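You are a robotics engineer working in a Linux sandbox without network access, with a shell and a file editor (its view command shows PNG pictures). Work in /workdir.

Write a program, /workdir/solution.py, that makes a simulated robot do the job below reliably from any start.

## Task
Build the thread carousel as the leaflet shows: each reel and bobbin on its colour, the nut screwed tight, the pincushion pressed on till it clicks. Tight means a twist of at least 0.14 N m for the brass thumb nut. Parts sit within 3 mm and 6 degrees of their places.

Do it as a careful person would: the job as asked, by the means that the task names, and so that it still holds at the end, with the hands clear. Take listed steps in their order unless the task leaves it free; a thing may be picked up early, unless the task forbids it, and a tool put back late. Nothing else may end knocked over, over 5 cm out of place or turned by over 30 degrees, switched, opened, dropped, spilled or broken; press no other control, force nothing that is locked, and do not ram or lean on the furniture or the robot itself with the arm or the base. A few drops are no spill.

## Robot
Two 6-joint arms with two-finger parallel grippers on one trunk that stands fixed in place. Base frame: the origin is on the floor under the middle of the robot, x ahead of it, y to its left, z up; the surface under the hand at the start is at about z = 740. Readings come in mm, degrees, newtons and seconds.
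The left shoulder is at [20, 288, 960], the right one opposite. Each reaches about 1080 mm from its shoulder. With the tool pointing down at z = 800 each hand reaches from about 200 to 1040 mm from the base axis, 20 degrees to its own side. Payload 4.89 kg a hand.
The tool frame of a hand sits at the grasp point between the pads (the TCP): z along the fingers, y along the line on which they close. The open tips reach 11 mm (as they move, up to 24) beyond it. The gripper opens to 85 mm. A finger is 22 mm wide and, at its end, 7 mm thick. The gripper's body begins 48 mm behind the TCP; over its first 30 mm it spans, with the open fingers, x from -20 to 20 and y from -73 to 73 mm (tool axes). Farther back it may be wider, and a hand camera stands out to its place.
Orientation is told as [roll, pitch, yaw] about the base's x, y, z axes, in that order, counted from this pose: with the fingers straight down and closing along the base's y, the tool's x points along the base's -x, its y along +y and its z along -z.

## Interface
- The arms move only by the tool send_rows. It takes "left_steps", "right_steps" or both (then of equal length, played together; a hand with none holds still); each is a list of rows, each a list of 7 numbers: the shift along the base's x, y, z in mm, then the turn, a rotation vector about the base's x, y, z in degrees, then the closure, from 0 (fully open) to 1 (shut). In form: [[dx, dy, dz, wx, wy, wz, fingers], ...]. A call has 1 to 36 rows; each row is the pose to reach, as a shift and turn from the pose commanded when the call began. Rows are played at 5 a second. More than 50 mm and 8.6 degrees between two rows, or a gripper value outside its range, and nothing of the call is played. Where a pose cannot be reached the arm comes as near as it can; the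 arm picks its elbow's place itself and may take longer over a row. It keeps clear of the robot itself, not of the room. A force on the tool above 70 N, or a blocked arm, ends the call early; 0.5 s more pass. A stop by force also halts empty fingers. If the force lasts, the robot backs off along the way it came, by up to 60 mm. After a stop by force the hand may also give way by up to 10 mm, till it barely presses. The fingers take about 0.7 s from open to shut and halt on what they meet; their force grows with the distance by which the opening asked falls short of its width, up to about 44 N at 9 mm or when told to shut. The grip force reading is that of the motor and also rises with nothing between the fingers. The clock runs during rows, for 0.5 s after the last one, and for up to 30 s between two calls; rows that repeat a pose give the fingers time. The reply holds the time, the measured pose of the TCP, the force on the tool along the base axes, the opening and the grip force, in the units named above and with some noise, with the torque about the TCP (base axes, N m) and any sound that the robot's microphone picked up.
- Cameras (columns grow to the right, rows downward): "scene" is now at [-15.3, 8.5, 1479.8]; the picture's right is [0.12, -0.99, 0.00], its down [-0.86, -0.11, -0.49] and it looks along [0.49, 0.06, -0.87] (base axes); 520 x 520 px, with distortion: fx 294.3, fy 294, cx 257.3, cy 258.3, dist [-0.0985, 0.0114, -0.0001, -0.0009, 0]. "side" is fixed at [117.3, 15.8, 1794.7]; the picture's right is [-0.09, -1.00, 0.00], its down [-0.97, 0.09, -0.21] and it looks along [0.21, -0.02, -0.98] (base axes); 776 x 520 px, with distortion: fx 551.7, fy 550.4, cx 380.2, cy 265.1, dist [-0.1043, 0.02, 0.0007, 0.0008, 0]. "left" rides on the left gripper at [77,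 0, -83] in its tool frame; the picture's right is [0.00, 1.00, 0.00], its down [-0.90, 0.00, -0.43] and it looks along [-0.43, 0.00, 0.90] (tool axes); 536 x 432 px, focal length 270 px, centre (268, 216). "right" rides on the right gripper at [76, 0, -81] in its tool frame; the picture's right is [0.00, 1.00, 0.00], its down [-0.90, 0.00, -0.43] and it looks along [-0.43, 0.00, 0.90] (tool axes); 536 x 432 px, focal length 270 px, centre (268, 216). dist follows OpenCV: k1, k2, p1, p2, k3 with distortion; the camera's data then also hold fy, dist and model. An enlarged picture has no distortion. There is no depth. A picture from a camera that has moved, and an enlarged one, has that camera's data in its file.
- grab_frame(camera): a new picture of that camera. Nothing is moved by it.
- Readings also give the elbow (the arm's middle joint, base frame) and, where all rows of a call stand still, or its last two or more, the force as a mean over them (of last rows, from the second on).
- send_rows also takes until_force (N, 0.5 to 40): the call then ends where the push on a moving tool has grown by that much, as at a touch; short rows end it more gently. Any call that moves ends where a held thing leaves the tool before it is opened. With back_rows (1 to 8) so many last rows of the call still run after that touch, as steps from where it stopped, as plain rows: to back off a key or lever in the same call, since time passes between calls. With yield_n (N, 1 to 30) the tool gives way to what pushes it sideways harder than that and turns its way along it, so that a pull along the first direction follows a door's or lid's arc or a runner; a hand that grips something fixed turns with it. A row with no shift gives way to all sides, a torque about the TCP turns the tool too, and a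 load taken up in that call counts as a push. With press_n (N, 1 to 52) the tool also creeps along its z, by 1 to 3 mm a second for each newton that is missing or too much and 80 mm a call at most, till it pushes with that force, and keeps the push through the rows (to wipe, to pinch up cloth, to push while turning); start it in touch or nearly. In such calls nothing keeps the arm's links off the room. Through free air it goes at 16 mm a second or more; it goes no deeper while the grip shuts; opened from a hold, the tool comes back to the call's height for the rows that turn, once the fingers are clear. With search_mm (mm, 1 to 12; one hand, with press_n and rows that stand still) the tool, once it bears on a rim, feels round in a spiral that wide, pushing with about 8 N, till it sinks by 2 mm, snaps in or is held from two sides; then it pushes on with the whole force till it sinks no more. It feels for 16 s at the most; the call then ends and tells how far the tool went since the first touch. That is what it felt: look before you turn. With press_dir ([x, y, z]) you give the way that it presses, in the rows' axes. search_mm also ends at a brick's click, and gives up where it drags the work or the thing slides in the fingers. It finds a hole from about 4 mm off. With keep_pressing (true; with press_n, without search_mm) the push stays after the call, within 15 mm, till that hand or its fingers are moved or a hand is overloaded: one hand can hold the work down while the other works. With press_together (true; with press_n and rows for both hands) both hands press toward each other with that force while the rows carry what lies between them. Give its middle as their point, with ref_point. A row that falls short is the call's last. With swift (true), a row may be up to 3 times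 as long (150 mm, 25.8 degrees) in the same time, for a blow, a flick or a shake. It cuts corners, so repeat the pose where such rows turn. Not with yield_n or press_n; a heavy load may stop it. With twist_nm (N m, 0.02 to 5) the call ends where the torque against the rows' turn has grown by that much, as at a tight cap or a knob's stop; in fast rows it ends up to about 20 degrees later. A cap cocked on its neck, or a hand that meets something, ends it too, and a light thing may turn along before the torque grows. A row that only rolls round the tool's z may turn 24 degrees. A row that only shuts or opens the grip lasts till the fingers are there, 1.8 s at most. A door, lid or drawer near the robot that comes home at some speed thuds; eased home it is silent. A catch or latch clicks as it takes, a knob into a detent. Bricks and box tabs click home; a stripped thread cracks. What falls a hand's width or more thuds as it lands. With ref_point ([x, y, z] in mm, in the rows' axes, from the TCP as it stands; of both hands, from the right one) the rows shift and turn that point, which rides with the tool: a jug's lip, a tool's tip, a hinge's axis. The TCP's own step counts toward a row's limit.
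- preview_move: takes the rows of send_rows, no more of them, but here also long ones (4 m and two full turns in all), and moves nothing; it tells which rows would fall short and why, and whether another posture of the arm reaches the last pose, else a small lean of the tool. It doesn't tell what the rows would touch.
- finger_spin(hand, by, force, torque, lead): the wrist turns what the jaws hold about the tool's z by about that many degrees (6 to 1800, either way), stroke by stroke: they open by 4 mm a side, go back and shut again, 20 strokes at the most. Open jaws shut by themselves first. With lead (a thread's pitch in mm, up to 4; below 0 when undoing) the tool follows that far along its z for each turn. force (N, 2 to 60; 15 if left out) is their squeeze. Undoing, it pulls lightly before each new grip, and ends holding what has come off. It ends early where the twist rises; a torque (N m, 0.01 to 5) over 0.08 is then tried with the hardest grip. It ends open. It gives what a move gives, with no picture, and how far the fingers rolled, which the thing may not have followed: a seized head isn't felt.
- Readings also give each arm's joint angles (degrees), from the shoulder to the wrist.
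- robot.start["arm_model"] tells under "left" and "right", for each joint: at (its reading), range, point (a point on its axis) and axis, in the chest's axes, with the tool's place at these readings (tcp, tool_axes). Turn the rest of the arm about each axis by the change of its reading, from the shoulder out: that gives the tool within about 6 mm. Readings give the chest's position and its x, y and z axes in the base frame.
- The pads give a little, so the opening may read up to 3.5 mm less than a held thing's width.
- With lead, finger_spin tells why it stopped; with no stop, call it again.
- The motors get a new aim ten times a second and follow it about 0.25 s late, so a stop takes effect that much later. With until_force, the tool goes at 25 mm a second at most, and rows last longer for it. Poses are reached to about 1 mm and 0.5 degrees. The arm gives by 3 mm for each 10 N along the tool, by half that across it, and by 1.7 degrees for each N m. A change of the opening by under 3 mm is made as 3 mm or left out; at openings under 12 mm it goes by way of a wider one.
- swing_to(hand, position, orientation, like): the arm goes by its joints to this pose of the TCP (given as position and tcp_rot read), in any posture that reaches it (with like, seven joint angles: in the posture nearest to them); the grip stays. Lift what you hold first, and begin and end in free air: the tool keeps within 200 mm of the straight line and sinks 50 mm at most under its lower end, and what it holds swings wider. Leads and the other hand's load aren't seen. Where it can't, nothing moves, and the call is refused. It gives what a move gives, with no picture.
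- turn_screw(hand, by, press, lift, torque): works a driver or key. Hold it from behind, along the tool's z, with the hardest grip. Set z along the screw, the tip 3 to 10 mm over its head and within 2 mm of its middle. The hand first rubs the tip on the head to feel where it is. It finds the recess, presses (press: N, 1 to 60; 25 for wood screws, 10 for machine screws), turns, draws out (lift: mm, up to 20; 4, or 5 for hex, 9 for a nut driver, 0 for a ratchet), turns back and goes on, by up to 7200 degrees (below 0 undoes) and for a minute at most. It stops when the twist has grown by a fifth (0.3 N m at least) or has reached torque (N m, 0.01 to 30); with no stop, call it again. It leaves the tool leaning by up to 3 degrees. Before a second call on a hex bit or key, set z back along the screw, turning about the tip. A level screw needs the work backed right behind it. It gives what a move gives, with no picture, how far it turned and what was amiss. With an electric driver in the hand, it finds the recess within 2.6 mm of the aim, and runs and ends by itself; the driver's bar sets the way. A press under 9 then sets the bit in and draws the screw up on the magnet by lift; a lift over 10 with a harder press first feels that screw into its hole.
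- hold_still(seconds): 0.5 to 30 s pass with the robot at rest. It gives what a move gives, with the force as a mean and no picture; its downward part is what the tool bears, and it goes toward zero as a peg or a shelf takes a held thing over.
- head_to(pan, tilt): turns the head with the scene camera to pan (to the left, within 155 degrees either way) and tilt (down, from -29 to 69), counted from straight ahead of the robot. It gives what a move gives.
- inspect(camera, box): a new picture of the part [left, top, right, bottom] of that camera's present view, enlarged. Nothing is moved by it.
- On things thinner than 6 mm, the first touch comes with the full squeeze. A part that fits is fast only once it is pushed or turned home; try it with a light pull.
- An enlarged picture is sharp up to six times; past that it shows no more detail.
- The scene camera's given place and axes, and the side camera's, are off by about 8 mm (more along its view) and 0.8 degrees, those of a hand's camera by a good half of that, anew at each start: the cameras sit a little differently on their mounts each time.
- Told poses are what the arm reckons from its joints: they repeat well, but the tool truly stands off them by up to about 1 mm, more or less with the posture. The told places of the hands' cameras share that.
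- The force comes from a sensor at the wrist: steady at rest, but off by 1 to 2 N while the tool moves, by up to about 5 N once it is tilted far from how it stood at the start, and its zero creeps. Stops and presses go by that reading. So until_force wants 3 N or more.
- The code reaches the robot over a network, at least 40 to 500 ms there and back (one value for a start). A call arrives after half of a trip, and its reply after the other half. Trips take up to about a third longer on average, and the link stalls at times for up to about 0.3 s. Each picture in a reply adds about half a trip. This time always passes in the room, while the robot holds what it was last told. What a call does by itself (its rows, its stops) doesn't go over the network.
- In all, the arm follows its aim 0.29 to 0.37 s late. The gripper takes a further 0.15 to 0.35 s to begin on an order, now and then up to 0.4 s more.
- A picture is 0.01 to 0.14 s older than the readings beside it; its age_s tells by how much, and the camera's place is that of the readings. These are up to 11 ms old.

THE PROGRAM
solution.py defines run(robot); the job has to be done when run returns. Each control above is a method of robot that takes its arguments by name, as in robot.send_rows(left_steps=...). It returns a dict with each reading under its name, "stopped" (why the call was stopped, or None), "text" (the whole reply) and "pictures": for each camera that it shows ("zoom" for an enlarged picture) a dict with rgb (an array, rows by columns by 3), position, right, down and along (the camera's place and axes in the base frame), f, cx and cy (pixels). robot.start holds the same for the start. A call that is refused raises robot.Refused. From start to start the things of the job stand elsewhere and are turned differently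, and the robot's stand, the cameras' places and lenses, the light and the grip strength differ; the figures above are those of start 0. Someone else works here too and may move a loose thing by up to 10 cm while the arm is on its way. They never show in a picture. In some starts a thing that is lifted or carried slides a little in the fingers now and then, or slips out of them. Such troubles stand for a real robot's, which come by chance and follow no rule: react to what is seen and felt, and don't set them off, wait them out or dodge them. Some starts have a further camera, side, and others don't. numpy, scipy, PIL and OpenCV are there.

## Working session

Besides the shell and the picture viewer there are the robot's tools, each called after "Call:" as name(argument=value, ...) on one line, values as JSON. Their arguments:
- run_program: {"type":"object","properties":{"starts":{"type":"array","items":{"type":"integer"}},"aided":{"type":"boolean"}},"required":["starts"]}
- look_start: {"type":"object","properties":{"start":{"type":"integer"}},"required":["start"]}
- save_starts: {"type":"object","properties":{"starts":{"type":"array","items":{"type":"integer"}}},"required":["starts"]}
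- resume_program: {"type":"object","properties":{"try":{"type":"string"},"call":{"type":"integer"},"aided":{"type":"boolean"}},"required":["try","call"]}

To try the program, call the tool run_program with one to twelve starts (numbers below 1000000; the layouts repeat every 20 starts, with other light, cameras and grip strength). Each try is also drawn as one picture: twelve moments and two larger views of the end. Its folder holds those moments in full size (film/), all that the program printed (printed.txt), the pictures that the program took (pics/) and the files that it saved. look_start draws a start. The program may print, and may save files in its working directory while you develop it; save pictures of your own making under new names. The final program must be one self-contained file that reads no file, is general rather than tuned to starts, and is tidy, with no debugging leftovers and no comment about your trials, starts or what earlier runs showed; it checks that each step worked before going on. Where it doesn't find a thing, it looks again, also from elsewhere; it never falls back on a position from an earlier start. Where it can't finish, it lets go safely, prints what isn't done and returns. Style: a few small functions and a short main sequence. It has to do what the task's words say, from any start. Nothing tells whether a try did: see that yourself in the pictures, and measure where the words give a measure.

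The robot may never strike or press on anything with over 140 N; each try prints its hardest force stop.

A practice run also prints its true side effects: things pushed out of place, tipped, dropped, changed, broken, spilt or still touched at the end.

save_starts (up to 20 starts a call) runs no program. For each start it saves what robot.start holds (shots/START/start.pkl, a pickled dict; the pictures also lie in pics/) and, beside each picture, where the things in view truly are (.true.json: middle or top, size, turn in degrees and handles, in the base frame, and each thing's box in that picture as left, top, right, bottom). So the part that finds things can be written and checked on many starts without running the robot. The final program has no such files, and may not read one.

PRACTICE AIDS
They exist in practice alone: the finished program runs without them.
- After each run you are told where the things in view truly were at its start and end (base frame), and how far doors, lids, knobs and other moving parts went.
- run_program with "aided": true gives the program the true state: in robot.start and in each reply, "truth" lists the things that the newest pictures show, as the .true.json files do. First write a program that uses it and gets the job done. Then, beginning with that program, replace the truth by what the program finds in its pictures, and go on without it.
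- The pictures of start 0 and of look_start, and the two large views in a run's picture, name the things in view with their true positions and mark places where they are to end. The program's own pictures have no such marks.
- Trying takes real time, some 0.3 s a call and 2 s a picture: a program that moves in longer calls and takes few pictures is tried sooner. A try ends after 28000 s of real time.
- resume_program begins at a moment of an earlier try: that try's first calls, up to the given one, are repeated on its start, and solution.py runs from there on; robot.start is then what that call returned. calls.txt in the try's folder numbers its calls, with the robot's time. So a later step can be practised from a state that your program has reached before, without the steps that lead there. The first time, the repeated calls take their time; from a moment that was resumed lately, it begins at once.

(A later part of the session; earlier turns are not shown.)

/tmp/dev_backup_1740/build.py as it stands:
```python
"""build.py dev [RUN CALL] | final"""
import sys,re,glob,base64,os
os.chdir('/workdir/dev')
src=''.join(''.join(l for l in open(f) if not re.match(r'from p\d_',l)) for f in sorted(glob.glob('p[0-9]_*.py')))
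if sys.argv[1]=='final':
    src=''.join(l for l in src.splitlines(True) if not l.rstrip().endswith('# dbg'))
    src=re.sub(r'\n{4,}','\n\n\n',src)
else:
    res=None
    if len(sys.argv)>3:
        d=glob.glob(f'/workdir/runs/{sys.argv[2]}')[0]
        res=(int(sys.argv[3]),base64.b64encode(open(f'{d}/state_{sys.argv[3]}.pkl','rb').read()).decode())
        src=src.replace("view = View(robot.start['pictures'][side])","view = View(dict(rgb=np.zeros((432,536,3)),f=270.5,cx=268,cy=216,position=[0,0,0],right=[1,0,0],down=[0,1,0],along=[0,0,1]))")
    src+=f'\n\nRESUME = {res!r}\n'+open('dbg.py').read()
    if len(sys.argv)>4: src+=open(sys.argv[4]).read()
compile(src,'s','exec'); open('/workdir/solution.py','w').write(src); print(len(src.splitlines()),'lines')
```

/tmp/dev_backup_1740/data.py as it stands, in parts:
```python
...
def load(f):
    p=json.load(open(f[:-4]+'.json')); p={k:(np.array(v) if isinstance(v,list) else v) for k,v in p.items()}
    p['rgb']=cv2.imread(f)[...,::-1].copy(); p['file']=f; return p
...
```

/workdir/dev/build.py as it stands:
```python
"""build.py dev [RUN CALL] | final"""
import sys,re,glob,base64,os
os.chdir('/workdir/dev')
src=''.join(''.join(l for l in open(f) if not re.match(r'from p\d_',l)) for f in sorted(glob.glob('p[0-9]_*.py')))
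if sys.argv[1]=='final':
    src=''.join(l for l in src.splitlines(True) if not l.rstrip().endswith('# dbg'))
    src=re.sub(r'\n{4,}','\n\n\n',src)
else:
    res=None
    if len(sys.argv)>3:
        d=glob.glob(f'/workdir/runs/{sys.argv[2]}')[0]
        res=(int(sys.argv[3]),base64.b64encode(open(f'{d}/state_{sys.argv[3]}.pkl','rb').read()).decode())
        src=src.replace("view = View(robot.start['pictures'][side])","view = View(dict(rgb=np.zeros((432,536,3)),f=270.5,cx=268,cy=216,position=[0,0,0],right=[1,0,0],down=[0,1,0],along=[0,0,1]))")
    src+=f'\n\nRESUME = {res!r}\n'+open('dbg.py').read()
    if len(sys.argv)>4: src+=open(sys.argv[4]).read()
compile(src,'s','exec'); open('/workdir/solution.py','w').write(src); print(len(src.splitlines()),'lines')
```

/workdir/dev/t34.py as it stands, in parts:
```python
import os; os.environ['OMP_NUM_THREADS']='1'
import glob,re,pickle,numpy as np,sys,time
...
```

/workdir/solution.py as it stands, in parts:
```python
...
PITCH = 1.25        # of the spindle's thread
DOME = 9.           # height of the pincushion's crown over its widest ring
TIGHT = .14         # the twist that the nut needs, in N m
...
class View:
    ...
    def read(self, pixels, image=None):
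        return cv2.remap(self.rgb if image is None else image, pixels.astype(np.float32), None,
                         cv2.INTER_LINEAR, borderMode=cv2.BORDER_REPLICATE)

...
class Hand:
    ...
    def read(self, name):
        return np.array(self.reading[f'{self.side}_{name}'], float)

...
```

View /tmp/o.png

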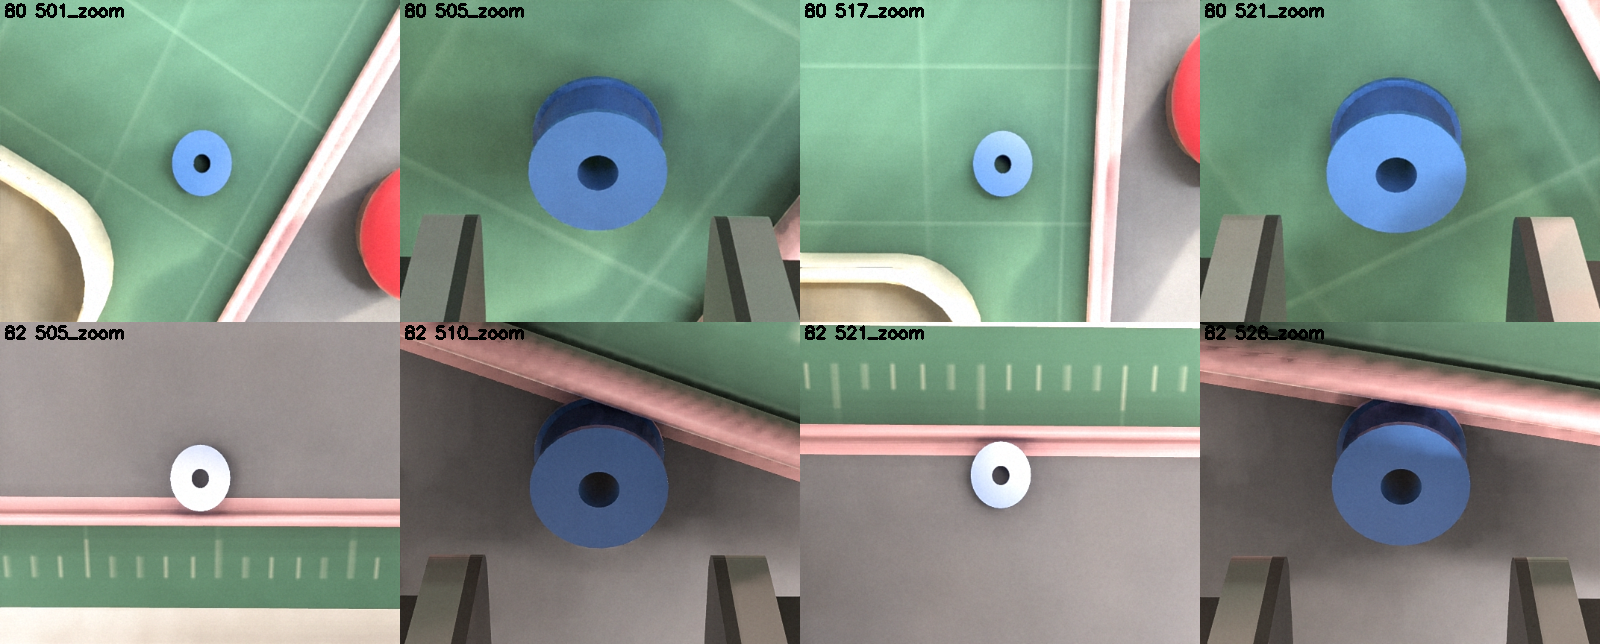

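```bash
cd /workdir/dev; cat > t38.py <<'E'
import os; os.environ['OMP_NUM_THREADS']='1'
import pickle,numpy as np
src=open('t34.py').read()
exec(src[:src.index('J=[]')])
old=pickle.load(open('/tmp/wide_old.pkl','rb'))
J=[r for r in old if r[4] and r[2]!='pincushion' and (r[4][0]>r[3][0]+.08)]
J=J[::2]+[r for r in old if r[2]=='nut' and r[4]][::6]
with Pool(2) as p: R=p.map(job,[r[:2] for r in J])
for o,r in zip(J,R): print(r[0],r[1],r[2],'same first' if np.allclose(o[3],r[3]) else 'FIRST DIFFERS',np.array(r[3])[:1],np.array(o[4]),'->',np.array(r[4]))
E
time python3 t38.py; cd ..; python3 dev/build.py final; cp solution.py dev/final_c.txt; diff dev/final_b.txt solution.py; md5sum solution.py
```

```text
019_start10 309 small turntable same first [0.65] [0.75 2.98 1.73 0.74] -> [0.75 2.98 1.73 0.74]
019_start10 420 bobbin same first [0.51] [ 0.89 46.21  0.36  0.87] -> [ 0.89 46.21  0.36  0.87]
019_start10 430 bobbin same first [0.51] [ 0.89 50.43  0.17  0.87] -> [ 0.89 50.43  0.17  0.87]
019_start10 440 bobbin same first [0.53] [ 0.89 49.31  0.54  0.87] -> [ 0.89 49.31  0.54  0.87]
019_start10 488 bobbin same first [0.54] [ 0.9  45.89  3.18  0.88] -> [ 0.9  45.89  3.18  0.88]
019_start10 498 bobbin same first [0.5] [ 0.88 51.07  1.39  0.88] -> [ 0.88 51.07  1.39  0.88]
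019_start10 508 bobbin same first [0.5] [ 0.87 51.04  1.25  0.88] -> [ 0.87 51.04  1.25  0.88]
019_start10 518 bobbin same first [0.52] [ 0.86 50.89  1.39  0.88] -> [ 0.86 50.89  1.39  0.88]
019_start10 566 bobbin same first [0.53] [ 0.9  47.74  1.09  0.87] -> [ 0.9  47.74  1.09  0.87]
019_start10 576 bobbin same first [0.51] [ 0.88 49.5   0.29  0.87] -> [ 0.88 49.5   0.29  0.87]
019_start10 586 bobbin same first [0.51] [ 0.86 51.87  1.16  0.87] -> [ 0.86 51.87  1.16  0.87]
019_start2 312 bobbin same first [0.43] [ 0.94 48.37  3.12  0.83] -> [ 0.94 48.37  3.12  0.83]
019_start6 298 small turntable same first [0.59] [0.69 3.58 2.47 0.75] -> [0.69 3.58 2.47 0.75]
020_start28 484 nut same first [0.69] [ 0.84 45.05 16.34 -0.  ] -> [0.69 0.18 0.15 0.79]
020_start30 233 reel same first [0.49] [0.82 2.6  3.22 0.48] -> [0.82 2.6  3.22 0.48]
020_start34 489 nut same first [0.74] [ 0.83 48.34 12.51 -0.  ] -> [0.74 0.29 0.19 0.81]
020_start38 477 nut same first [0.7] [ 0.83 46.05 11.9   0.  ] -> [0.7  0.78 0.31 0.79]
020_start38 489 nut same first [0.7] [ 0.86 46.86 13.2  -0.  ] -> [0.7  0.07 0.09 0.79]
024_start43 509 nut same first [0.71] [ 0.82 45.92 10.82  0.  ] -> [0.71 0.03 0.05 0.77]
024_start49 40 ring same first [0.73] [0.9  0.64 2.57 0.98] -> [0.9  0.64 2.57 0.98]
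024_start51 488 nut same first [0.69] [ 0.78 46.27 12.9   0.  ] -> [0.69 0.48 0.04 0.78]
026_start53 555 nut same first [0.65] [ 0.78 42.65 19.37 -0.  ] -> [0.65 0.38 0.66 0.8 ]
026_start62 414 bobbin same first [0.74] [0.84 0.83 0.46 0.95] -> [0.84 0.83 0.46 0.95]
019_start1 498 nut same first [0.72] [0.73 0.63 0.58 0.95] -> [0.73 0.63 0.58 0.95]
019_start15 521 nut same first [0.72] [0.72 0.68 0.57 0.82] -> [0.72 0.68 0.57 0.82]
019_start3 481 nut same first [0.7] [0.7  0.24 0.08 0.79] -> [0.7  0.24 0.08 0.79]
019_start6 498 nut same first [0.66] [0.66 0.29 0.28 0.75] -> [0.66 0.29 0.28 0.75]
019_start9 510 nut same first [0.68] [0.68 0.05 0.01 0.79] -> [0.68 0.05 0.01 0.79]
020_start28 477 nut same first [0.7] [0.7  0.5  0.77 0.79] -> [0.7  0.5  0.77 0.79]
020_start32 500 nut same first [0.71] [0.71 0.1  0.13 0.78] -> [0.71 0.1  0.13 0.78]
020_start34 494 nut same first [0.73] [0.73 0.32 0.16 0.8 ] -> [0.73 0.32 0.16 0.8 ]
020_start38 477 nut same first [0.7] [ 0.83 46.05 11.9   0.  ] -> [0.7  0.78 0.31 0.79]
022_start1 34 nut same first [0.68] [0.68 1.03 3.1  0.95] -> [0.68 1.03 3.1  0.95]
024_start40 513 nut same first [0.68] [0.68 0.19 0.08 0.79] -> [0.68 0.19 0.08 0.79]
024_start42 484 nut same first [0.68] [0.69 0.04 1.28 0.96] -> [0.69 0.04 1.28 0.96]
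024_start45 483 nut same first [0.66] [0.66 0.75 1.92 0.8 ] -> [0.66 0.75 1.92 0.8 ]
024_start48 491 nut same first [0.73] [0.73 0.51 0.47 0.76] -> [0.73 0.51 0.47 0.76]
024_start50 538 nut same first [0.7] [0.7  1.08 2.28 0.94] -> [0.7  1.08 2.28 0.94]
025_start7 172 nut same first [0.69] [ 0.85 41.59 16.94  0.  ] -> [0.69 0.25 3.   0.76]
026_start53 567 nut same first [0.66] [0.66 0.05 0.01 0.79] -> [0.66 0.05 0.01 0.79]
026_start56 542 nut same first [0.7] [0.7  0.59 0.22 0.77] -> [0.7  0.59 0.22 0.77]
026_start59 527 nut same first [0.69] [0.69 1.07 2.64 0.76] -> [0.69 1.07 2.64 0.76]
026_start61 548 nut same first [0.74] [0.74 0.17 0.22 0.94] -> [0.74 0.17 0.22 0.94]
1419 lines
471a472,473
>     if np.abs(flat).max() > 600 * res:      # the camera is about level with it
>         return []
515,516c517,522
<     """Fits a thing that may lean, starting from the likeliest of several guesses (top, axis)."""
<     found = sorted(((score, place, axis) for top, axis in guesses
---
>     """Fits a thing that may lean, starting from the likeliest of several guesses (top, axis). Its top
>     has to face the camera, since circles seen edge-on would fit any straight line."""
>     def faces(top, axis):
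>         return unit(view.eye - top) @ axis > .3
> 
>     found = sorted(((score, place, axis) for top, axis in guesses if faces(top, axis)
519c525,526
<     return max(enumerate(fits or [Fit(*guesses[0], 0)]), key=lambda entry: entry[1].support - .03 * entry[0])[1]
---
>     fits = [fit for fit in fits if faces(fit.top, fit.axis)] or [Fit(*guesses[0], 0)]
>     return max(enumerate(fits), key=lambda entry: entry[1].support - .03 * entry[0])[1]
1390c1397
<         except (Trouble, bench.robot.Refused) as trouble:
---
>         except Exception as trouble:    # also a refused call, or a picture that makes no sense
7ee3e21b6d96031373cdb056ea97acdf  solution.py
real	0m51.141s
user	1m35.815s
sys	0m1.069s
```

```bash
cd /workdir && md5sum solution.py dev/final_c.txt && wc -l solution.py && python3 -c "import ast;ast.parse(open('solution.py').read());print('ok')" && ls runs | tail -15
```

```text
7ee3e21b6d96031373cdb056ea97acdf  solution.py
7ee3e21b6d96031373cdb056ea97acdf  dev/final_c.txt
1419 solution.py
ok
027_start74
027_start75
028_start52
029_start76
029_start77
029_start78
029_start79
029_start80
029_start81
029_start82
029_start83
029_start84
029_start85
029_start86
029_start87
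```

Call:
run_program(starts=[88,89,90,91,92,93,94,95,96,97,98,99])

```text
start 88: the program ran to its end; ended at 1394 s after 690 calls; force stops 0; side effects: none; picture: runs/031_start88/film.png
truly, at the start (base frame, mm): carousel foot middle [446.0, -11.0, 826.0], turned -85.0 degrees; white bearing ring middle [353.0, 192.0, 750.0], turned -99.0 degrees; large turntable middle [501.0, 277.0, 763.0], turned -90.0 degrees; long brown spacer middle [511.0, 123.0, 765.0], turned 19.0 degrees; white bearing ring middle [422.0, 167.0, 750.0], turned 99.0 degrees; small turntable middle [345.0, 277.0, 758.0], turned -90.0 degrees; black collar middle [610.0, 182.0, 746.0], turned -157.0 degrees; red cotton reel middle [531.0, -266.0, 764.0], turned 168.0 degrees; red plastic bobbin middle [374.0, -213.0, 751.0], turned -29.0 degrees; orange cotton reel middle [382.0, -352.0, 764.0], turned 168.0 degrees; orange plastic bobbin middle [333.0, -428.0, 746.0], turned -49.0 degrees; yellow cotton reel middle [536.0, -319.0, 764.0], turned -90.0 degrees; yellow plastic bobbin middle [383.0, -441.0, 746.0], turned 4.0 degrees; green cotton reel middle [460.0, -210.0, 764.0], turned 17.0 degrees; green plastic bobbin middle [448.0, -445.0, 746.0], turned -165.0 degrees; blue cotton reel middle [624.0, -265.0, 759.0], turned 38.0 degrees
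truly, at the end (base frame, mm): carousel foot middle [446.0, -11.0, 826.0], turned -86.0 degrees; white bearing ring middle [447.0, -11.0, 841.0], turned -97.0 degrees; large turntable middle [446.0, -11.0, 786.0], turned -172.0 degrees; long brown spacer middle [446.0, -11.0, 816.0], turned 14.0 degrees; white bearing ring middle [447.0, -11.0, 763.0], turned 78.0 degrees; small turntable middle [446.0, -11.0, 859.0], turned -88.0 degrees; black collar middle [446.0, -11.0, 878.0], turned -158.0 degrees; red cotton reel middle [439.0, 40.0, 795.0], turned 167.0 degrees; red plastic bobbin middle [408.0, -12.0, 860.0], turned -27.0 degrees; orange cotton reel middle [398.0, 8.0, 795.0], turned -95.0 degrees; orange plastic bobbin middle [428.0, -46.0, 860.0], turned -33.0 degrees; yellow cotton reel middle [406.0, -42.0, 795.0], turned -30.0 degrees; yellow plastic bobbin middle [467.0, -45.0, 860.0], turned 64.0 degrees; green cotton reel middle [453.0, -62.0, 795.0], turned 76.0 degrees; green plastic bobbin middle [486.0, -10.0, 860.0], turned -106.0 degrees; blue cotton reel middle [495.0, -30.0, 795.0], turned -23.0 degrees
the large turntable: it does not go all the way down
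the orange reel: it is no longer where it was
The nut holds a twist of 0.23 N m.
The carousel is built.

start 89: the program ran to its end; ended at 1305 s after 637 calls; force stops 0; side effects: none; picture: runs/031_start89/film.png
truly, at the start (base frame, mm): carousel foot middle [395.0, 124.0, 826.0], turned -174.0 degrees; white bearing ring middle [277.0, 328.0, 750.0], turned -153.0 degrees; large turntable middle [464.0, 431.0, 763.0], turned -86.0 degrees; long brown spacer middle [519.0, 282.0, 765.0], turned 169.0 degrees; white bearing ring middle [370.0, 295.0, 750.0], turned -86.0 degrees; small turntable middle [308.0, 422.0, 758.0], turned -86.0 degrees; black collar middle [427.0, 304.0, 751.0], turned 78.0 degrees; red cotton reel middle [572.0, -176.0, 759.0], turned 32.0 degrees; red plastic bobbin middle [246.0, -102.0, 751.0], turned -99.0 degrees; orange cotton reel middle [377.0, -297.0, 759.0], turned -142.0 degrees; orange plastic bobbin middle [258.0, -297.0, 746.0], turned 17.0 degrees; yellow cotton reel middle [473.0, -199.0, 764.0], turned 9.0 degrees; yellow plastic bobbin middle [313.0, -194.0, 751.0], turned 110.0 degrees; green cotton reel middle [293.0, -65.0, 764.0], turned 66.0 degrees; green plastic bobbin middle [503.0, -25.0, 751.0], turned -170.0 degrees; blue cotton reel middle [552.0, -54.0, 759.0], turned -152.0 degrees
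truly, at the end (base frame, mm): carousel foot middle [395.0, 123.0, 826.0], turned -175.0 degrees; white bearing ring middle [395.0, 124.0, 841.0], turned -148.0 degrees; large turntable middle [395.0, 123.0, 786.0], turned -87.0 degrees; long brown spacer middle [395.0, 123.0, 816.0], turned 164.0 degrees; white bearing ring middle [395.0, 123.0, 763.0], turned -88.0 degrees; small turntable middle [395.0, 123.0, 859.0], turned -86.0 degrees; black collar middle [395.0, 123.0, 878.0], turned 77.0 degrees; red cotton reel middle [343.0, 120.0, 795.0], turned 68.0 degrees; red plastic bobbin middle [357.0, 121.0, 860.0], turned -99.0 degrees; orange cotton reel middle [371.0, 77.0, 795.0], turned -85.0 degrees; orange plastic bobbin middle [378.0, 88.0, 860.0], turned -65.0 degrees; yellow cotton reel middle [423.0, 80.0, 795.0], turned 41.0 degrees; yellow plastic bobbin middle [418.0, 91.0, 860.0], turned 168.0 degrees; green cotton reel middle [447.0, 126.0, 795.0], turned 126.0 degrees; green plastic bobbin middle [434.0, 127.0, 860.0], turned -131.0 degrees; blue cotton reel middle [419.0, 169.0, 795.0], turned 147.0 degrees
the yellow reel: it is no longer where it was
The nut holds a twist of 0.21 N m.
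The carousel is built.

start 90: the program ran to its end; ended at 1353 s after 649 calls; force stops 0; side effects: none; picture: runs/031_start90/film.png
truly, at the start (base frame, mm): carousel foot middle [775.0, 127.0, 826.0], turned -107.0 degrees; white bearing ring middle [594.0, 318.0, 750.0], turned -13.0 degrees; large turntable middle [801.0, 427.0, 763.0], turned -90.0 degrees; long brown spacer middle [813.0, 294.0, 765.0], turned -42.0 degrees; white bearing ring middle [699.0, 297.0, 750.0], turned -90.0 degrees; small turntable middle [633.0, 439.0, 758.0], turned -2.0 degrees; black collar middle [743.0, 304.0, 751.0], turned -104.0 degrees; red cotton reel middle [824.0, -89.0, 764.0], turned -156.0 degrees; red plastic bobbin middle [607.0, -208.0, 751.0], turned -17.0 degrees; orange cotton reel middle [772.0, -37.0, 764.0], turned -90.0 degrees; orange plastic bobbin middle [674.0, -289.0, 746.0], turned 157.0 degrees; yellow cotton reel middle [836.0, -169.0, 764.0], turned -90.0 degrees; yellow plastic bobbin middle [667.0, -104.0, 751.0], turned 84.0 degrees; green cotton reel middle [672.0, -149.0, 764.0], turned -176.0 degrees; green plastic bobbin middle [726.0, -83.0, 751.0], turned -19.0 degrees; blue cotton reel middle [916.0, -56.0, 759.0], turned -133.0 degrees
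truly, at the end (base frame, mm): carousel foot middle [775.0, 127.0, 826.0], turned -108.0 degrees; white bearing ring middle [775.0, 126.0, 841.0], turned -17.0 degrees; large turntable middle [775.0, 127.0, 786.0], turned -91.0 degrees; long brown spacer middle [775.0, 127.0, 816.0], turned -46.0 degrees; white bearing ring middle [775.0, 126.0, 763.0], turned -90.0 degrees; small turntable middle [776.0, 127.0, 859.0], turned -1.0 degrees; black collar middle [775.0, 127.0, 878.0], turned -106.0 degrees; red cotton reel middle [724.0, 127.0, 795.0], turned -157.0 degrees; red plastic bobbin middle [776.0, 88.0, 860.0], turned -141.0 degrees; orange cotton reel middle [749.0, 82.0, 795.0], turned -111.0 degrees; orange plastic bobbin middle [809.0, 107.0, 860.0], turned -173.0 degrees; yellow cotton reel middle [800.0, 82.0, 795.0], turned -150.0 degrees; yellow plastic bobbin middle [810.0, 147.0, 860.0], turned 153.0 degrees; green cotton reel middle [827.0, 127.0, 795.0], turned -158.0 degrees; green plastic bobbin middle [776.0, 166.0, 860.0], turned -109.0 degrees; blue cotton reel middle [802.0, 171.0, 795.0], turned 170.0 degrees
the collar: it is no longer where it was
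The nut holds a twist of 0.23 N m.
The carousel is built.

start 91: the program ran to its end; ended at 1140 s after 615 calls; force stops 0; side effects: none; picture: runs/031_start91/film.png
truly, at the start (base frame, mm): carousel foot middle [512.0, -20.0, 826.0], turned -117.0 degrees; white bearing ring middle [374.0, 180.0, 750.0], turned 95.0 degrees; large turntable middle [551.0, 277.0, 763.0], turned -90.0 degrees; long brown spacer middle [611.0, 177.0, 765.0], turned 142.0 degrees; white bearing ring middle [485.0, 124.0, 750.0], turned 59.0 degrees; small turntable middle [395.0, 277.0, 758.0], turned -90.0 degrees; black collar middle [549.0, 119.0, 751.0], turned 175.0 degrees; red cotton reel middle [670.0, -265.0, 759.0], turned 89.0 degrees; red plastic bobbin middle [385.0, -202.0, 751.0], turned -114.0 degrees; orange cotton reel middle [504.0, -175.0, 764.0], turned 145.0 degrees; orange plastic bobbin middle [410.0, -272.0, 751.0], turned -8.0 degrees; yellow cotton reel middle [595.0, -348.0, 764.0], turned 108.0 degrees; yellow plastic bobbin middle [348.0, -310.0, 751.0], turned 110.0 degrees; green cotton reel middle [582.0, -173.0, 764.0], turned -143.0 degrees; green plastic bobbin middle [347.0, -446.0, 746.0], turned 31.0 degrees; blue cotton reel middle [603.0, -288.0, 764.0], turned -91.0 degrees
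truly, at the end (base frame, mm): carousel foot middle [511.0, -19.0, 826.0], turned -120.0 degrees; white bearing ring middle [511.0, -19.0, 763.0], turned 133.0 degrees; large turntable middle [512.0, -20.0, 786.0], turned -52.0 degrees; long brown spacer middle [511.0, -19.0, 816.0], turned 138.0 degrees; white bearing ring middle [511.0, -19.0, 841.0], turned 57.0 degrees; small turntable middle [511.0, -19.0, 859.0], turned -91.0 degrees; black collar middle [512.0, -19.0, 878.0], turned 173.0 degrees; red cotton reel middle [470.0, -52.0, 795.0], turned 86.0 degrees; red plastic bobbin middle [473.0, -18.0, 860.0], turned -115.0 degrees; orange cotton reel middle [519.0, -70.0, 795.0], turned -157.0 degrees; orange plastic bobbin middle [491.0, -52.0, 860.0], turned 61.0 degrees; yellow cotton reel middle [560.0, -39.0, 795.0], turned 166.0 degrees; yellow plastic bobbin middle [531.0, -54.0, 860.0], turned 108.0 degrees; green cotton reel middle [553.0, 13.0, 795.0], turned -86.0 degrees; green plastic bobbin middle [551.0, -20.0, 860.0], turned 68.0 degrees; blue cotton reel middle [505.0, 33.0, 795.0], turned -34.0 degrees
The nut holds a twist of 0.22 N m.
The carousel is built.

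start 92: the program ran to its end; ended at 1298 s after 642 calls; force stops 0; side effects: none; picture: runs/031_start92/film.png
truly, at the start (base frame, mm): carousel foot middle [449.0, 121.0, 826.0], turned -101.0 degrees; white bearing ring middle [327.0, 297.0, 750.0], turned -90.0 degrees; large turntable middle [501.0, 427.0, 763.0], turned -90.0 degrees; long brown spacer middle [632.0, 305.0, 760.0], turned 104.0 degrees; white bearing ring middle [469.0, 290.0, 750.0], turned 173.0 degrees; small turntable middle [337.0, 445.0, 758.0], turned 147.0 degrees; black collar middle [578.0, 324.0, 751.0], turned 0.0 degrees; red cotton reel middle [556.0, -64.0, 764.0], turned -43.0 degrees; red plastic bobbin middle [319.0, -271.0, 746.0], turned -31.0 degrees; orange cotton reel middle [461.0, -90.0, 764.0], turned 34.0 degrees; orange plastic bobbin middle [358.0, -148.0, 751.0], turned -27.0 degrees; yellow cotton reel middle [519.0, -210.0, 764.0], turned -95.0 degrees; yellow plastic bobbin middle [301.0, -20.0, 751.0], turned -89.0 degrees; green cotton reel middle [408.0, -156.0, 764.0], turned 34.0 degrees; green plastic bobbin middle [385.0, -54.0, 751.0], turned 60.0 degrees; blue cotton reel middle [618.0, -161.0, 759.0], turned -50.0 degrees
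truly, at the end (base frame, mm): carousel foot middle [448.0, 122.0, 826.0], turned -103.0 degrees; white bearing ring middle [448.0, 123.0, 841.0], turned -90.0 degrees; large turntable middle [448.0, 122.0, 786.0], turned -91.0 degrees; long brown spacer middle [448.0, 122.0, 816.0], turned 105.0 degrees; white bearing ring middle [448.0, 123.0, 763.0], turned 172.0 degrees; small turntable middle [448.0, 123.0, 859.0], turned 146.0 degrees; black collar middle [448.0, 122.0, 878.0], turned -1.0 degrees; red cotton reel middle [396.0, 123.0, 795.0], turned -3.0 degrees; red plastic bobbin middle [469.0, 156.0, 860.0], turned -31.0 degrees; orange cotton reel middle [421.0, 78.0, 795.0], turned 93.0 degrees; orange plastic bobbin middle [430.0, 158.0, 860.0], turned 32.0 degrees; yellow cotton reel middle [473.0, 77.0, 795.0], turned -16.0 degrees; yellow plastic bobbin middle [408.0, 126.0, 860.0], turned -110.0 degrees; green cotton reel middle [500.0, 122.0, 795.0], turned -77.0 degrees; green plastic bobbin middle [426.0, 91.0, 860.0], turned 20.0 degrees; blue cotton reel middle [474.0, 167.0, 795.0], turned -1.0 degrees
the purple reel: it is no longer where it was
The nut holds a twist of 0.22 N m.
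The carousel is built.

start 93: the program ran to its end; ended at 1220 s after 647 calls; force stops 0; side effects: none; picture: runs/031_start93/film.png
truly, at the start (base frame, mm): carousel foot middle [566.0, 126.0, 826.0], turned -76.0 degrees; white bearing ring middle [432.0, 324.0, 750.0], turned 66.0 degrees; large turntable middle [601.0, 427.0, 763.0], turned -90.0 degrees; long brown spacer middle [674.0, 287.0, 765.0], turned -146.0 degrees; white bearing ring middle [499.0, 297.0, 750.0], turned -90.0 degrees; small turntable middle [440.0, 461.0, 758.0], turned 175.0 degrees; black collar middle [595.0, 326.0, 751.0], turned -36.0 degrees; red cotton reel middle [636.0, -37.0, 764.0], turned -90.0 degrees; red plastic bobbin middle [409.0, -293.0, 746.0], turned 89.0 degrees; orange cotton reel middle [551.0, -20.0, 764.0], turned 80.0 degrees; orange plastic bobbin middle [492.0, -56.0, 751.0], turned -179.0 degrees; yellow cotton reel middle [631.0, -191.0, 764.0], turned 153.0 degrees; yellow plastic bobbin middle [450.0, -150.0, 751.0], turned -94.0 degrees; green cotton reel middle [414.0, -34.0, 764.0], turned -158.0 degrees; green plastic bobbin middle [486.0, -232.0, 751.0], turned -33.0 degrees; blue cotton reel middle [728.0, -182.0, 759.0], turned -17.0 degrees
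truly, at the end (base frame, mm): carousel foot middle [566.0, 126.0, 826.0], turned -78.0 degrees; white bearing ring middle [566.0, 126.0, 841.0], turned 64.0 degrees; large turntable middle [566.0, 126.0, 786.0], turned -121.0 degrees; long brown spacer middle [567.0, 126.0, 816.0], turned -151.0 degrees; white bearing ring middle [566.0, 126.0, 763.0], turned -101.0 degrees; small turntable middle [567.0, 126.0, 859.0], turned 175.0 degrees; black collar middle [566.0, 126.0, 878.0], turned -37.0 degrees; red cotton reel middle [522.0, 153.0, 795.0], turned -80.0 degrees; red plastic bobbin middle [570.0, 166.0, 860.0], turned 130.0 degrees; orange cotton reel middle [521.0, 101.0, 795.0], turned 140.0 degrees; orange plastic bobbin middle [535.0, 149.0, 860.0], turned 151.0 degrees; yellow cotton reel middle [565.0, 74.0, 795.0], turned -147.0 degrees; yellow plastic bobbin middle [531.0, 110.0, 860.0], turned -118.0 degrees; green cotton reel middle [611.0, 100.0, 795.0], turned 91.0 degrees; green plastic bobbin middle [563.0, 87.0, 860.0], turned 6.0 degrees; blue cotton reel middle [612.0, 152.0, 795.0], turned 22.0 degrees
the yellow bobbin: it is no longer where it was
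The nut holds a twist of 0.22 N m.
The carousel is built.

start 94: the program ran to its end; ended at 1382 s after 648 calls; force stops 0; side effects: none; picture: runs/031_start94/film.png
truly, at the start (base frame, mm): carousel foot middle [564.0, 137.0, 826.0], turned -106.0 degrees; white bearing ring middle [427.0, 297.0, 750.0], turned -90.0 degrees; large turntable middle [601.0, 427.0, 763.0], turned -90.0 degrees; long brown spacer middle [722.0, 361.0, 760.0], turned -134.0 degrees; white bearing ring middle [659.0, 312.0, 750.0], turned -105.0 degrees; small turntable middle [450.0, 391.0, 758.0], turned -1.0 degrees; black collar middle [564.0, 267.0, 751.0], turned 145.0 degrees; red cotton reel middle [717.0, -101.0, 759.0], turned 163.0 degrees; red plastic bobbin middle [535.0, -292.0, 746.0], turned 17.0 degrees; orange cotton reel middle [455.0, -80.0, 764.0], turned -30.0 degrees; orange plastic bobbin middle [657.0, -232.0, 751.0], turned 47.0 degrees; yellow cotton reel middle [636.0, -169.0, 764.0], turned -90.0 degrees; yellow plastic bobbin middle [417.0, -31.0, 751.0], turned 139.0 degrees; green cotton reel middle [544.0, -60.0, 764.0], turned -135.0 degrees; green plastic bobbin middle [460.0, -32.0, 751.0], turned -163.0 degrees; blue cotton reel middle [654.0, -68.0, 764.0], turned 144.0 degrees
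truly, at the end (base frame, mm): carousel foot middle [563.0, 138.0, 826.0], turned -108.0 degrees; white bearing ring middle [564.0, 138.0, 841.0], turned -88.0 degrees; large turntable middle [564.0, 138.0, 786.0], turned -91.0 degrees; long brown spacer middle [564.0, 139.0, 816.0], turned -131.0 degrees; white bearing ring middle [563.0, 139.0, 763.0], turned -106.0 degrees; small turntable middle [564.0, 138.0, 859.0], turned 1.0 degrees; black collar middle [564.0, 138.0, 878.0], turned 144.0 degrees; red cotton reel middle [512.0, 138.0, 795.0], turned -169.0 degrees; red plastic bobbin middle [565.0, 99.0, 860.0], turned -32.0 degrees; orange cotton reel middle [537.0, 93.0, 795.0], turned -51.0 degrees; orange plastic bobbin middle [599.0, 119.0, 860.0], turned 77.0 degrees; yellow cotton reel middle [589.0, 92.0, 795.0], turned -62.0 degrees; yellow plastic bobbin middle [598.0, 159.0, 860.0], turned -151.0 degrees; green cotton reel middle [616.0, 137.0, 795.0], turned -67.0 degrees; green plastic bobbin middle [564.0, 177.0, 860.0], turned -104.0 degrees; blue cotton reel middle [590.0, 183.0, 795.0], turned -157.0 degrees
the red reel: it is no longer where it was
The nut holds a twist of 0.21 N m.
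The carousel is built.

start 95: the program ran to its end; ended at 1195 s after 627 calls; force stops 0; side effects: none; picture: runs/031_start95/film.png
truly, at the start (base frame, mm): carousel foot middle [410.0, 98.0, 826.0], turned -98.0 degrees; white bearing ring middle [277.0, 247.0, 750.0], turned -90.0 degrees; large turntable middle [451.0, 377.0, 763.0], turned -90.0 degrees; long brown spacer middle [524.0, 260.0, 765.0], turned 44.0 degrees; white bearing ring middle [402.0, 272.0, 750.0], turned 136.0 degrees; small turntable middle [295.0, 377.0, 758.0], turned -90.0 degrees; black collar middle [495.0, 216.0, 751.0], turned -169.0 degrees; red cotton reel middle [475.0, -156.0, 764.0], turned -64.0 degrees; red plastic bobbin middle [277.0, -104.0, 751.0], turned -24.0 degrees; orange cotton reel middle [341.0, -206.0, 764.0], turned -135.0 degrees; orange plastic bobbin middle [501.0, -266.0, 751.0], turned -63.0 degrees; yellow cotton reel middle [486.0, -219.0, 764.0], turned -90.0 degrees; yellow plastic bobbin middle [391.0, -346.0, 746.0], turned -70.0 degrees; green cotton reel middle [422.0, -153.0, 764.0], turned -90.0 degrees; green plastic bobbin middle [381.0, -136.0, 751.0], turned -117.0 degrees; blue cotton reel middle [560.0, -132.0, 759.0], turned 158.0 degrees
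truly, at the end (base frame, mm): carousel foot middle [410.0, 99.0, 826.0], turned -99.0 degrees; white bearing ring middle [411.0, 99.0, 841.0], turned -88.0 degrees; large turntable middle [410.0, 99.0, 786.0], turned -91.0 degrees; long brown spacer middle [411.0, 99.0, 816.0], turned 43.0 degrees; white bearing ring middle [410.0, 99.0, 763.0], turned 135.0 degrees; small turntable middle [410.0, 99.0, 859.0], turned -90.0 degrees; black collar middle [410.0, 99.0, 878.0], turned -170.0 degrees; red cotton reel middle [359.0, 100.0, 795.0], turned -25.0 degrees; red plastic bobbin middle [372.0, 99.0, 860.0], turned -24.0 degrees; orange cotton reel middle [383.0, 55.0, 795.0], turned -76.0 degrees; orange plastic bobbin middle [391.0, 65.0, 860.0], turned -124.0 degrees; yellow cotton reel middle [435.0, 53.0, 795.0], turned -32.0 degrees; yellow plastic bobbin middle [431.0, 65.0, 860.0], turned -22.0 degrees; green cotton reel middle [463.0, 98.0, 795.0], turned 158.0 degrees; green plastic bobbin middle [450.0, 100.0, 860.0], turned -59.0 degrees; blue cotton reel middle [437.0, 143.0, 795.0], turned -164.0 degrees
The nut holds a twist of 0.22 N m.
The carousel is built.

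start 96: the program ran to its end; ended at 1271 s after 649 calls; force stops 0; side effects: none; picture: runs/031_start96/film.png
truly, at the start (base frame, mm): carousel foot middle [444.0, 134.0, 826.0], turned -155.0 degrees; white bearing ring middle [359.0, 276.0, 750.0], turned -172.0 degrees; large turntable middle [501.0, 427.0, 763.0], turned -90.0 degrees; long brown spacer middle [543.0, 297.0, 765.0], turned -90.0 degrees; white bearing ring middle [499.0, 277.0, 750.0], turned -55.0 degrees; small turntable middle [345.0, 427.0, 758.0], turned -90.0 degrees; black collar middle [469.0, 327.0, 751.0], turned -91.0 degrees; red cotton reel middle [536.0, -37.0, 764.0], turned -90.0 degrees; red plastic bobbin middle [307.0, -211.0, 751.0], turned 166.0 degrees; orange cotton reel middle [305.0, -56.0, 764.0], turned -168.0 degrees; orange plastic bobbin middle [440.0, -117.0, 751.0], turned -106.0 degrees; yellow cotton reel middle [544.0, -191.0, 764.0], turned -84.0 degrees; yellow plastic bobbin middle [392.0, -239.0, 751.0], turned 80.0 degrees; green cotton reel middle [307.0, -104.0, 764.0], turned -72.0 degrees; green plastic bobbin middle [300.0, -296.0, 746.0], turned -104.0 degrees; blue cotton reel middle [621.0, -163.0, 759.0], turned 179.0 degrees
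truly, at the end (base frame, mm): carousel foot middle [443.0, 135.0, 826.0], turned -156.0 degrees; white bearing ring middle [444.0, 135.0, 763.0], turned -172.0 degrees; large turntable middle [443.0, 135.0, 786.0], turned -90.0 degrees; long brown spacer middle [443.0, 135.0, 816.0], turned -90.0 degrees; white bearing ring middle [443.0, 135.0, 841.0], turned -54.0 degrees; small turntable middle [443.0, 135.0, 859.0], turned -97.0 degrees; black collar middle [443.0, 135.0, 878.0], turned -92.0 degrees; red cotton reel middle [392.0, 134.0, 795.0], turned -130.0 degrees; red plastic bobbin middle [405.0, 140.0, 860.0], turned 167.0 degrees; orange cotton reel middle [418.0, 90.0, 795.0], turned 170.0 degrees; orange plastic bobbin middle [420.0, 104.0, 860.0], turned -46.0 degrees; yellow cotton reel middle [469.0, 90.0, 795.0], turned -5.0 degrees; yellow plastic bobbin middle [459.0, 99.0, 860.0], turned 141.0 degrees; green cotton reel middle [496.0, 134.0, 795.0], turned -14.0 degrees; green plastic bobbin middle [482.0, 130.0, 860.0], turned -44.0 degrees; blue cotton reel middle [470.0, 180.0, 795.0], turned -123.0 degrees
the yellow bobbin: it is no longer where it was
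The nut holds a twist of 0.21 N m.
The carousel is built.

start 97: the program ran to its end; ended at 1327 s after 611 calls; force stops 0; side effects: none; picture: runs/031_start97/film.png
truly, at the start (base frame, mm): carousel foot middle [449.0, 9.0, 826.0], turned -87.0 degrees; white bearing ring middle [330.0, 220.0, 750.0], turned 47.0 degrees; large turntable middle [501.0, 327.0, 763.0], turned -90.0 degrees; long brown spacer middle [533.0, 224.0, 765.0], turned 59.0 degrees; white bearing ring middle [630.0, 173.0, 745.0], turned 78.0 degrees; small turntable middle [350.0, 338.0, 758.0], turned 95.0 degrees; black collar middle [489.0, 224.0, 751.0], turned 39.0 degrees; red cotton reel middle [618.0, -136.0, 759.0], turned -11.0 degrees; red plastic bobbin middle [378.0, -283.0, 751.0], turned -25.0 degrees; orange cotton reel middle [472.0, -137.0, 764.0], turned -90.0 degrees; orange plastic bobbin middle [315.0, -343.0, 751.0], turned -80.0 degrees; yellow cotton reel middle [517.0, -324.0, 764.0], turned 90.0 degrees; yellow plastic bobbin middle [454.0, -392.0, 746.0], turned -18.0 degrees; green cotton reel middle [469.0, -214.0, 764.0], turned 15.0 degrees; green plastic bobbin middle [426.0, -217.0, 751.0], turned 7.0 degrees; blue cotton reel middle [620.0, -274.0, 759.0], turned -67.0 degrees
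truly, at the end (base frame, mm): carousel foot middle [449.0, 10.0, 826.0], turned -88.0 degrees; white bearing ring middle [449.0, 11.0, 763.0], turned 47.0 degrees; large turntable middle [449.0, 10.0, 786.0], turned -91.0 degrees; long brown spacer middle [449.0, 10.0, 816.0], turned 61.0 degrees; white bearing ring middle [449.0, 10.0, 841.0], turned 76.0 degrees; small turntable middle [449.0, 10.0, 859.0], turned 94.0 degrees; black collar middle [449.0, 10.0, 878.0], turned 38.0 degrees; red cotton reel middle [398.0, 10.0, 795.0], turned 28.0 degrees; red plastic bobbin middle [489.0, 13.0, 860.0], turned -57.0 degrees; orange cotton reel middle [423.0, -34.0, 795.0], turned -30.0 degrees; orange plastic bobbin middle [467.0, 46.0, 860.0], turned -61.0 degrees; yellow cotton reel middle [474.0, -35.0, 795.0], turned 149.0 degrees; yellow plastic bobbin middle [427.0, 43.0, 860.0], turned 40.0 degrees; green cotton reel middle [501.0, 10.0, 795.0], turned -87.0 degrees; green plastic bobbin middle [411.0, 8.0, 860.0], turned -104.0 degrees; blue cotton reel middle [476.0, 55.0, 795.0], turned -18.0 degrees
The nut holds a twist of 0.23 N m.
The carousel is built.

start 98: the program ran to its end; ended at 1272 s after 657 calls; force stops 0; side effects: none; picture: runs/031_start98/film.png
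truly, at the start (base frame, mm): carousel foot middle [410.0, 30.0, 826.0], turned -120.0 degrees; white bearing ring middle [301.0, 202.0, 750.0], turned -63.0 degrees; large turntable middle [451.0, 327.0, 763.0], turned -90.0 degrees; long brown spacer middle [511.0, 181.0, 765.0], turned -104.0 degrees; white bearing ring middle [349.0, 197.0, 750.0], turned -90.0 degrees; small turntable middle [295.0, 327.0, 758.0], turned -90.0 degrees; black collar middle [563.0, 242.0, 746.0], turned 86.0 degrees; red cotton reel middle [580.0, -210.0, 759.0], turned 3.0 degrees; red plastic bobbin middle [340.0, -201.0, 751.0], turned -152.0 degrees; orange cotton reel middle [408.0, -132.0, 764.0], turned 81.0 degrees; orange plastic bobbin middle [248.0, -195.0, 751.0], turned 86.0 degrees; yellow cotton reel middle [486.0, -269.0, 764.0], turned -90.0 degrees; yellow plastic bobbin middle [378.0, -177.0, 751.0], turned -1.0 degrees; green cotton reel middle [398.0, -388.0, 759.0], turned 102.0 degrees; green plastic bobbin middle [420.0, -189.0, 751.0], turned -80.0 degrees; blue cotton reel middle [476.0, -218.0, 764.0], turned 8.0 degrees
truly, at the end (base frame, mm): carousel foot middle [411.0, 34.0, 826.0], turned -122.0 degrees; white bearing ring middle [410.0, 33.0, 841.0], turned -62.0 degrees; large turntable middle [410.0, 33.0, 786.0], turned -111.0 degrees; long brown spacer middle [410.0, 33.0, 816.0], turned -107.0 degrees; white bearing ring middle [410.0, 33.0, 763.0], turned -91.0 degrees; small turntable middle [410.0, 33.0, 859.0], turned -91.0 degrees; black collar middle [410.0, 33.0, 878.0], turned 85.0 degrees; red cotton reel middle [362.0, 52.0, 795.0], turned 34.0 degrees; red plastic bobbin middle [372.0, 34.0, 860.0], turned -153.0 degrees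; orange cotton reel middle [370.0, 0.0, 795.0], turned 60.0 degrees; orange plastic bobbin middle [391.0, 0.0, 860.0], turned 17.0 degrees; yellow cotton reel middle [418.0, -18.0, 795.0], turned -41.0 degrees; yellow plastic bobbin middle [430.0, -1.0, 860.0], turned 46.0 degrees; green cotton reel middle [458.0, 14.0, 795.0], turned 166.0 degrees; green plastic bobbin middle [450.0, 33.0, 860.0], turned -94.0 degrees; blue cotton reel middle [452.0, 66.0, 795.0], turned 66.0 degrees
the large turntable: it does not go all the way down
The nut holds a twist of 0.22 N m.
The carousel is built.

start 99: the program ran to its end; ended at 1241 s after 617 calls; force stops 0; side effects: none; picture: runs/031_start99/film.png
truly, at the start (base frame, mm): carousel foot middle [542.0, 123.0, 826.0], turned -70.0 degrees; white bearing ring middle [395.0, 307.0, 750.0], turned 153.0 degrees; large turntable middle [601.0, 427.0, 763.0], turned -90.0 degrees; long brown spacer middle [730.0, 400.0, 760.0], turned -69.0 degrees; white bearing ring middle [520.0, 275.0, 750.0], turned -111.0 degrees; small turntable middle [445.0, 427.0, 758.0], turned -90.0 degrees; black collar middle [592.0, 325.0, 751.0], turned 121.0 degrees; red cotton reel middle [716.0, -59.0, 759.0], turned 108.0 degrees; red plastic bobbin middle [395.0, -160.0, 751.0], turned 118.0 degrees; orange cotton reel middle [572.0, -37.0, 764.0], turned -90.0 degrees; orange plastic bobbin middle [497.0, -157.0, 751.0], turned -90.0 degrees; yellow cotton reel middle [636.0, -169.0, 764.0], turned -90.0 degrees; yellow plastic bobbin middle [435.0, -37.0, 751.0], turned -90.0 degrees; green cotton reel middle [549.0, -96.0, 764.0], turned 37.0 degrees; green plastic bobbin middle [419.0, -92.0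, 751.0], turned -54.0 degrees; blue cotton reel middle [717.0, -117.0, 759.0], turned -84.0 degrees
truly, at the end (base frame, mm): carousel foot middle [541.0, 122.0, 826.0], turned -72.0 degrees; white bearing ring middle [541.0, 122.0, 841.0], turned 150.0 degrees; large turntable middle [541.0, 122.0, 786.0], turned -111.0 degrees; long brown spacer middle [541.0, 123.0, 816.0], turned -72.0 degrees; white bearing ring middle [541.0, 122.0, 763.0], turned -112.0 degrees; small turntable middle [541.0, 123.0, 859.0], turned -90.0 degrees; black collar middle [541.0, 122.0, 878.0], turned 119.0 degrees; red cotton reel middle [493.0, 140.0, 795.0], turned 147.0 degrees; red plastic bobbin middle [503.0, 123.0, 860.0], turned 119.0 degrees; orange cotton reel middle [501.0, 90.0, 795.0], turned -31.0 degrees; orange plastic bobbin middle [522.0, 89.0, 860.0], turned -20.0 degrees; yellow cotton reel middle [548.0, 71.0, 795.0], turned -12.0 degrees; yellow plastic bobbin middle [561.0, 89.0, 860.0], turned -42.0 degrees; green cotton reel middle [590.0, 103.0, 795.0], turned -75.0 degrees; green plastic bobbin middle [581.0, 123.0, 860.0], turned -126.0 degrees; blue cotton reel middle [582.0, 155.0, 795.0], turned -75.0 degrees
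The nut holds a twist of 0.21 N m.
The carousel is built.
```

```bash
cd /workdir && ls runs/031_start88 && ls runs/031_start88/film && for s in 88 89 90 91 92 93 94 95 96 97 98 99; do echo "== $s"; cat runs/031_start$s/printed.txt; done; head -5 runs/031_start88/calls.txt; python3 -c "
from PIL import Image
im=Image.open('runs/031_start88/film.png');print(im.size)"
```

```text
calls.txt
film
film.png
pics
printed.txt
solution.py
00_0s.png
01_38s.png
02_94s.png
03_139s.png
04_214s.png
05_308s.png
06_475s.png
07_655s.png
08_815s.png
09_954s.png
10_1197s.png
11_1394s.png
== 88
the large turntable: it does not go all the way down
the orange reel: it is no longer where it was
The nut holds a twist of 0.23 N m.
The carousel is built.
== 89
the yellow reel: it is no longer where it was
The nut holds a twist of 0.21 N m.
The carousel is built.
== 90
the collar: it is no longer where it was
The nut holds a twist of 0.23 N m.
The carousel is built.
== 91
The nut holds a twist of 0.22 N m.
The carousel is built.
== 92
the purple reel: it is no longer where it was
The nut holds a twist of 0.22 N m.
The carousel is built.
== 93
the yellow bobbin: it is no longer where it was
The nut holds a twist of 0.22 N m.
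The carousel is built.
== 94
the red reel: it is no longer where it was
The nut holds a twist of 0.21 N m.
The carousel is built.
== 95
The nut holds a twist of 0.22 N m.
The carousel is built.
== 96
the yellow bobbin: it is no longer where it was
The nut holds a twist of 0.21 N m.
The carousel is built.
== 97
The nut holds a twist of 0.23 N m.
The carousel is built.
== 98
the large turntable: it does not go all the way down
The nut holds a twist of 0.22 N m.
The carousel is built.
== 99
The nut holds a twist of 0.21 N m.
The carousel is built.
1 1.6 s send_rows
2 4.8 s send_rows
3 6.4 s send_rows
4 8.1 s send_rows
5 10.5 s send_rows
(1280, 1000)
```

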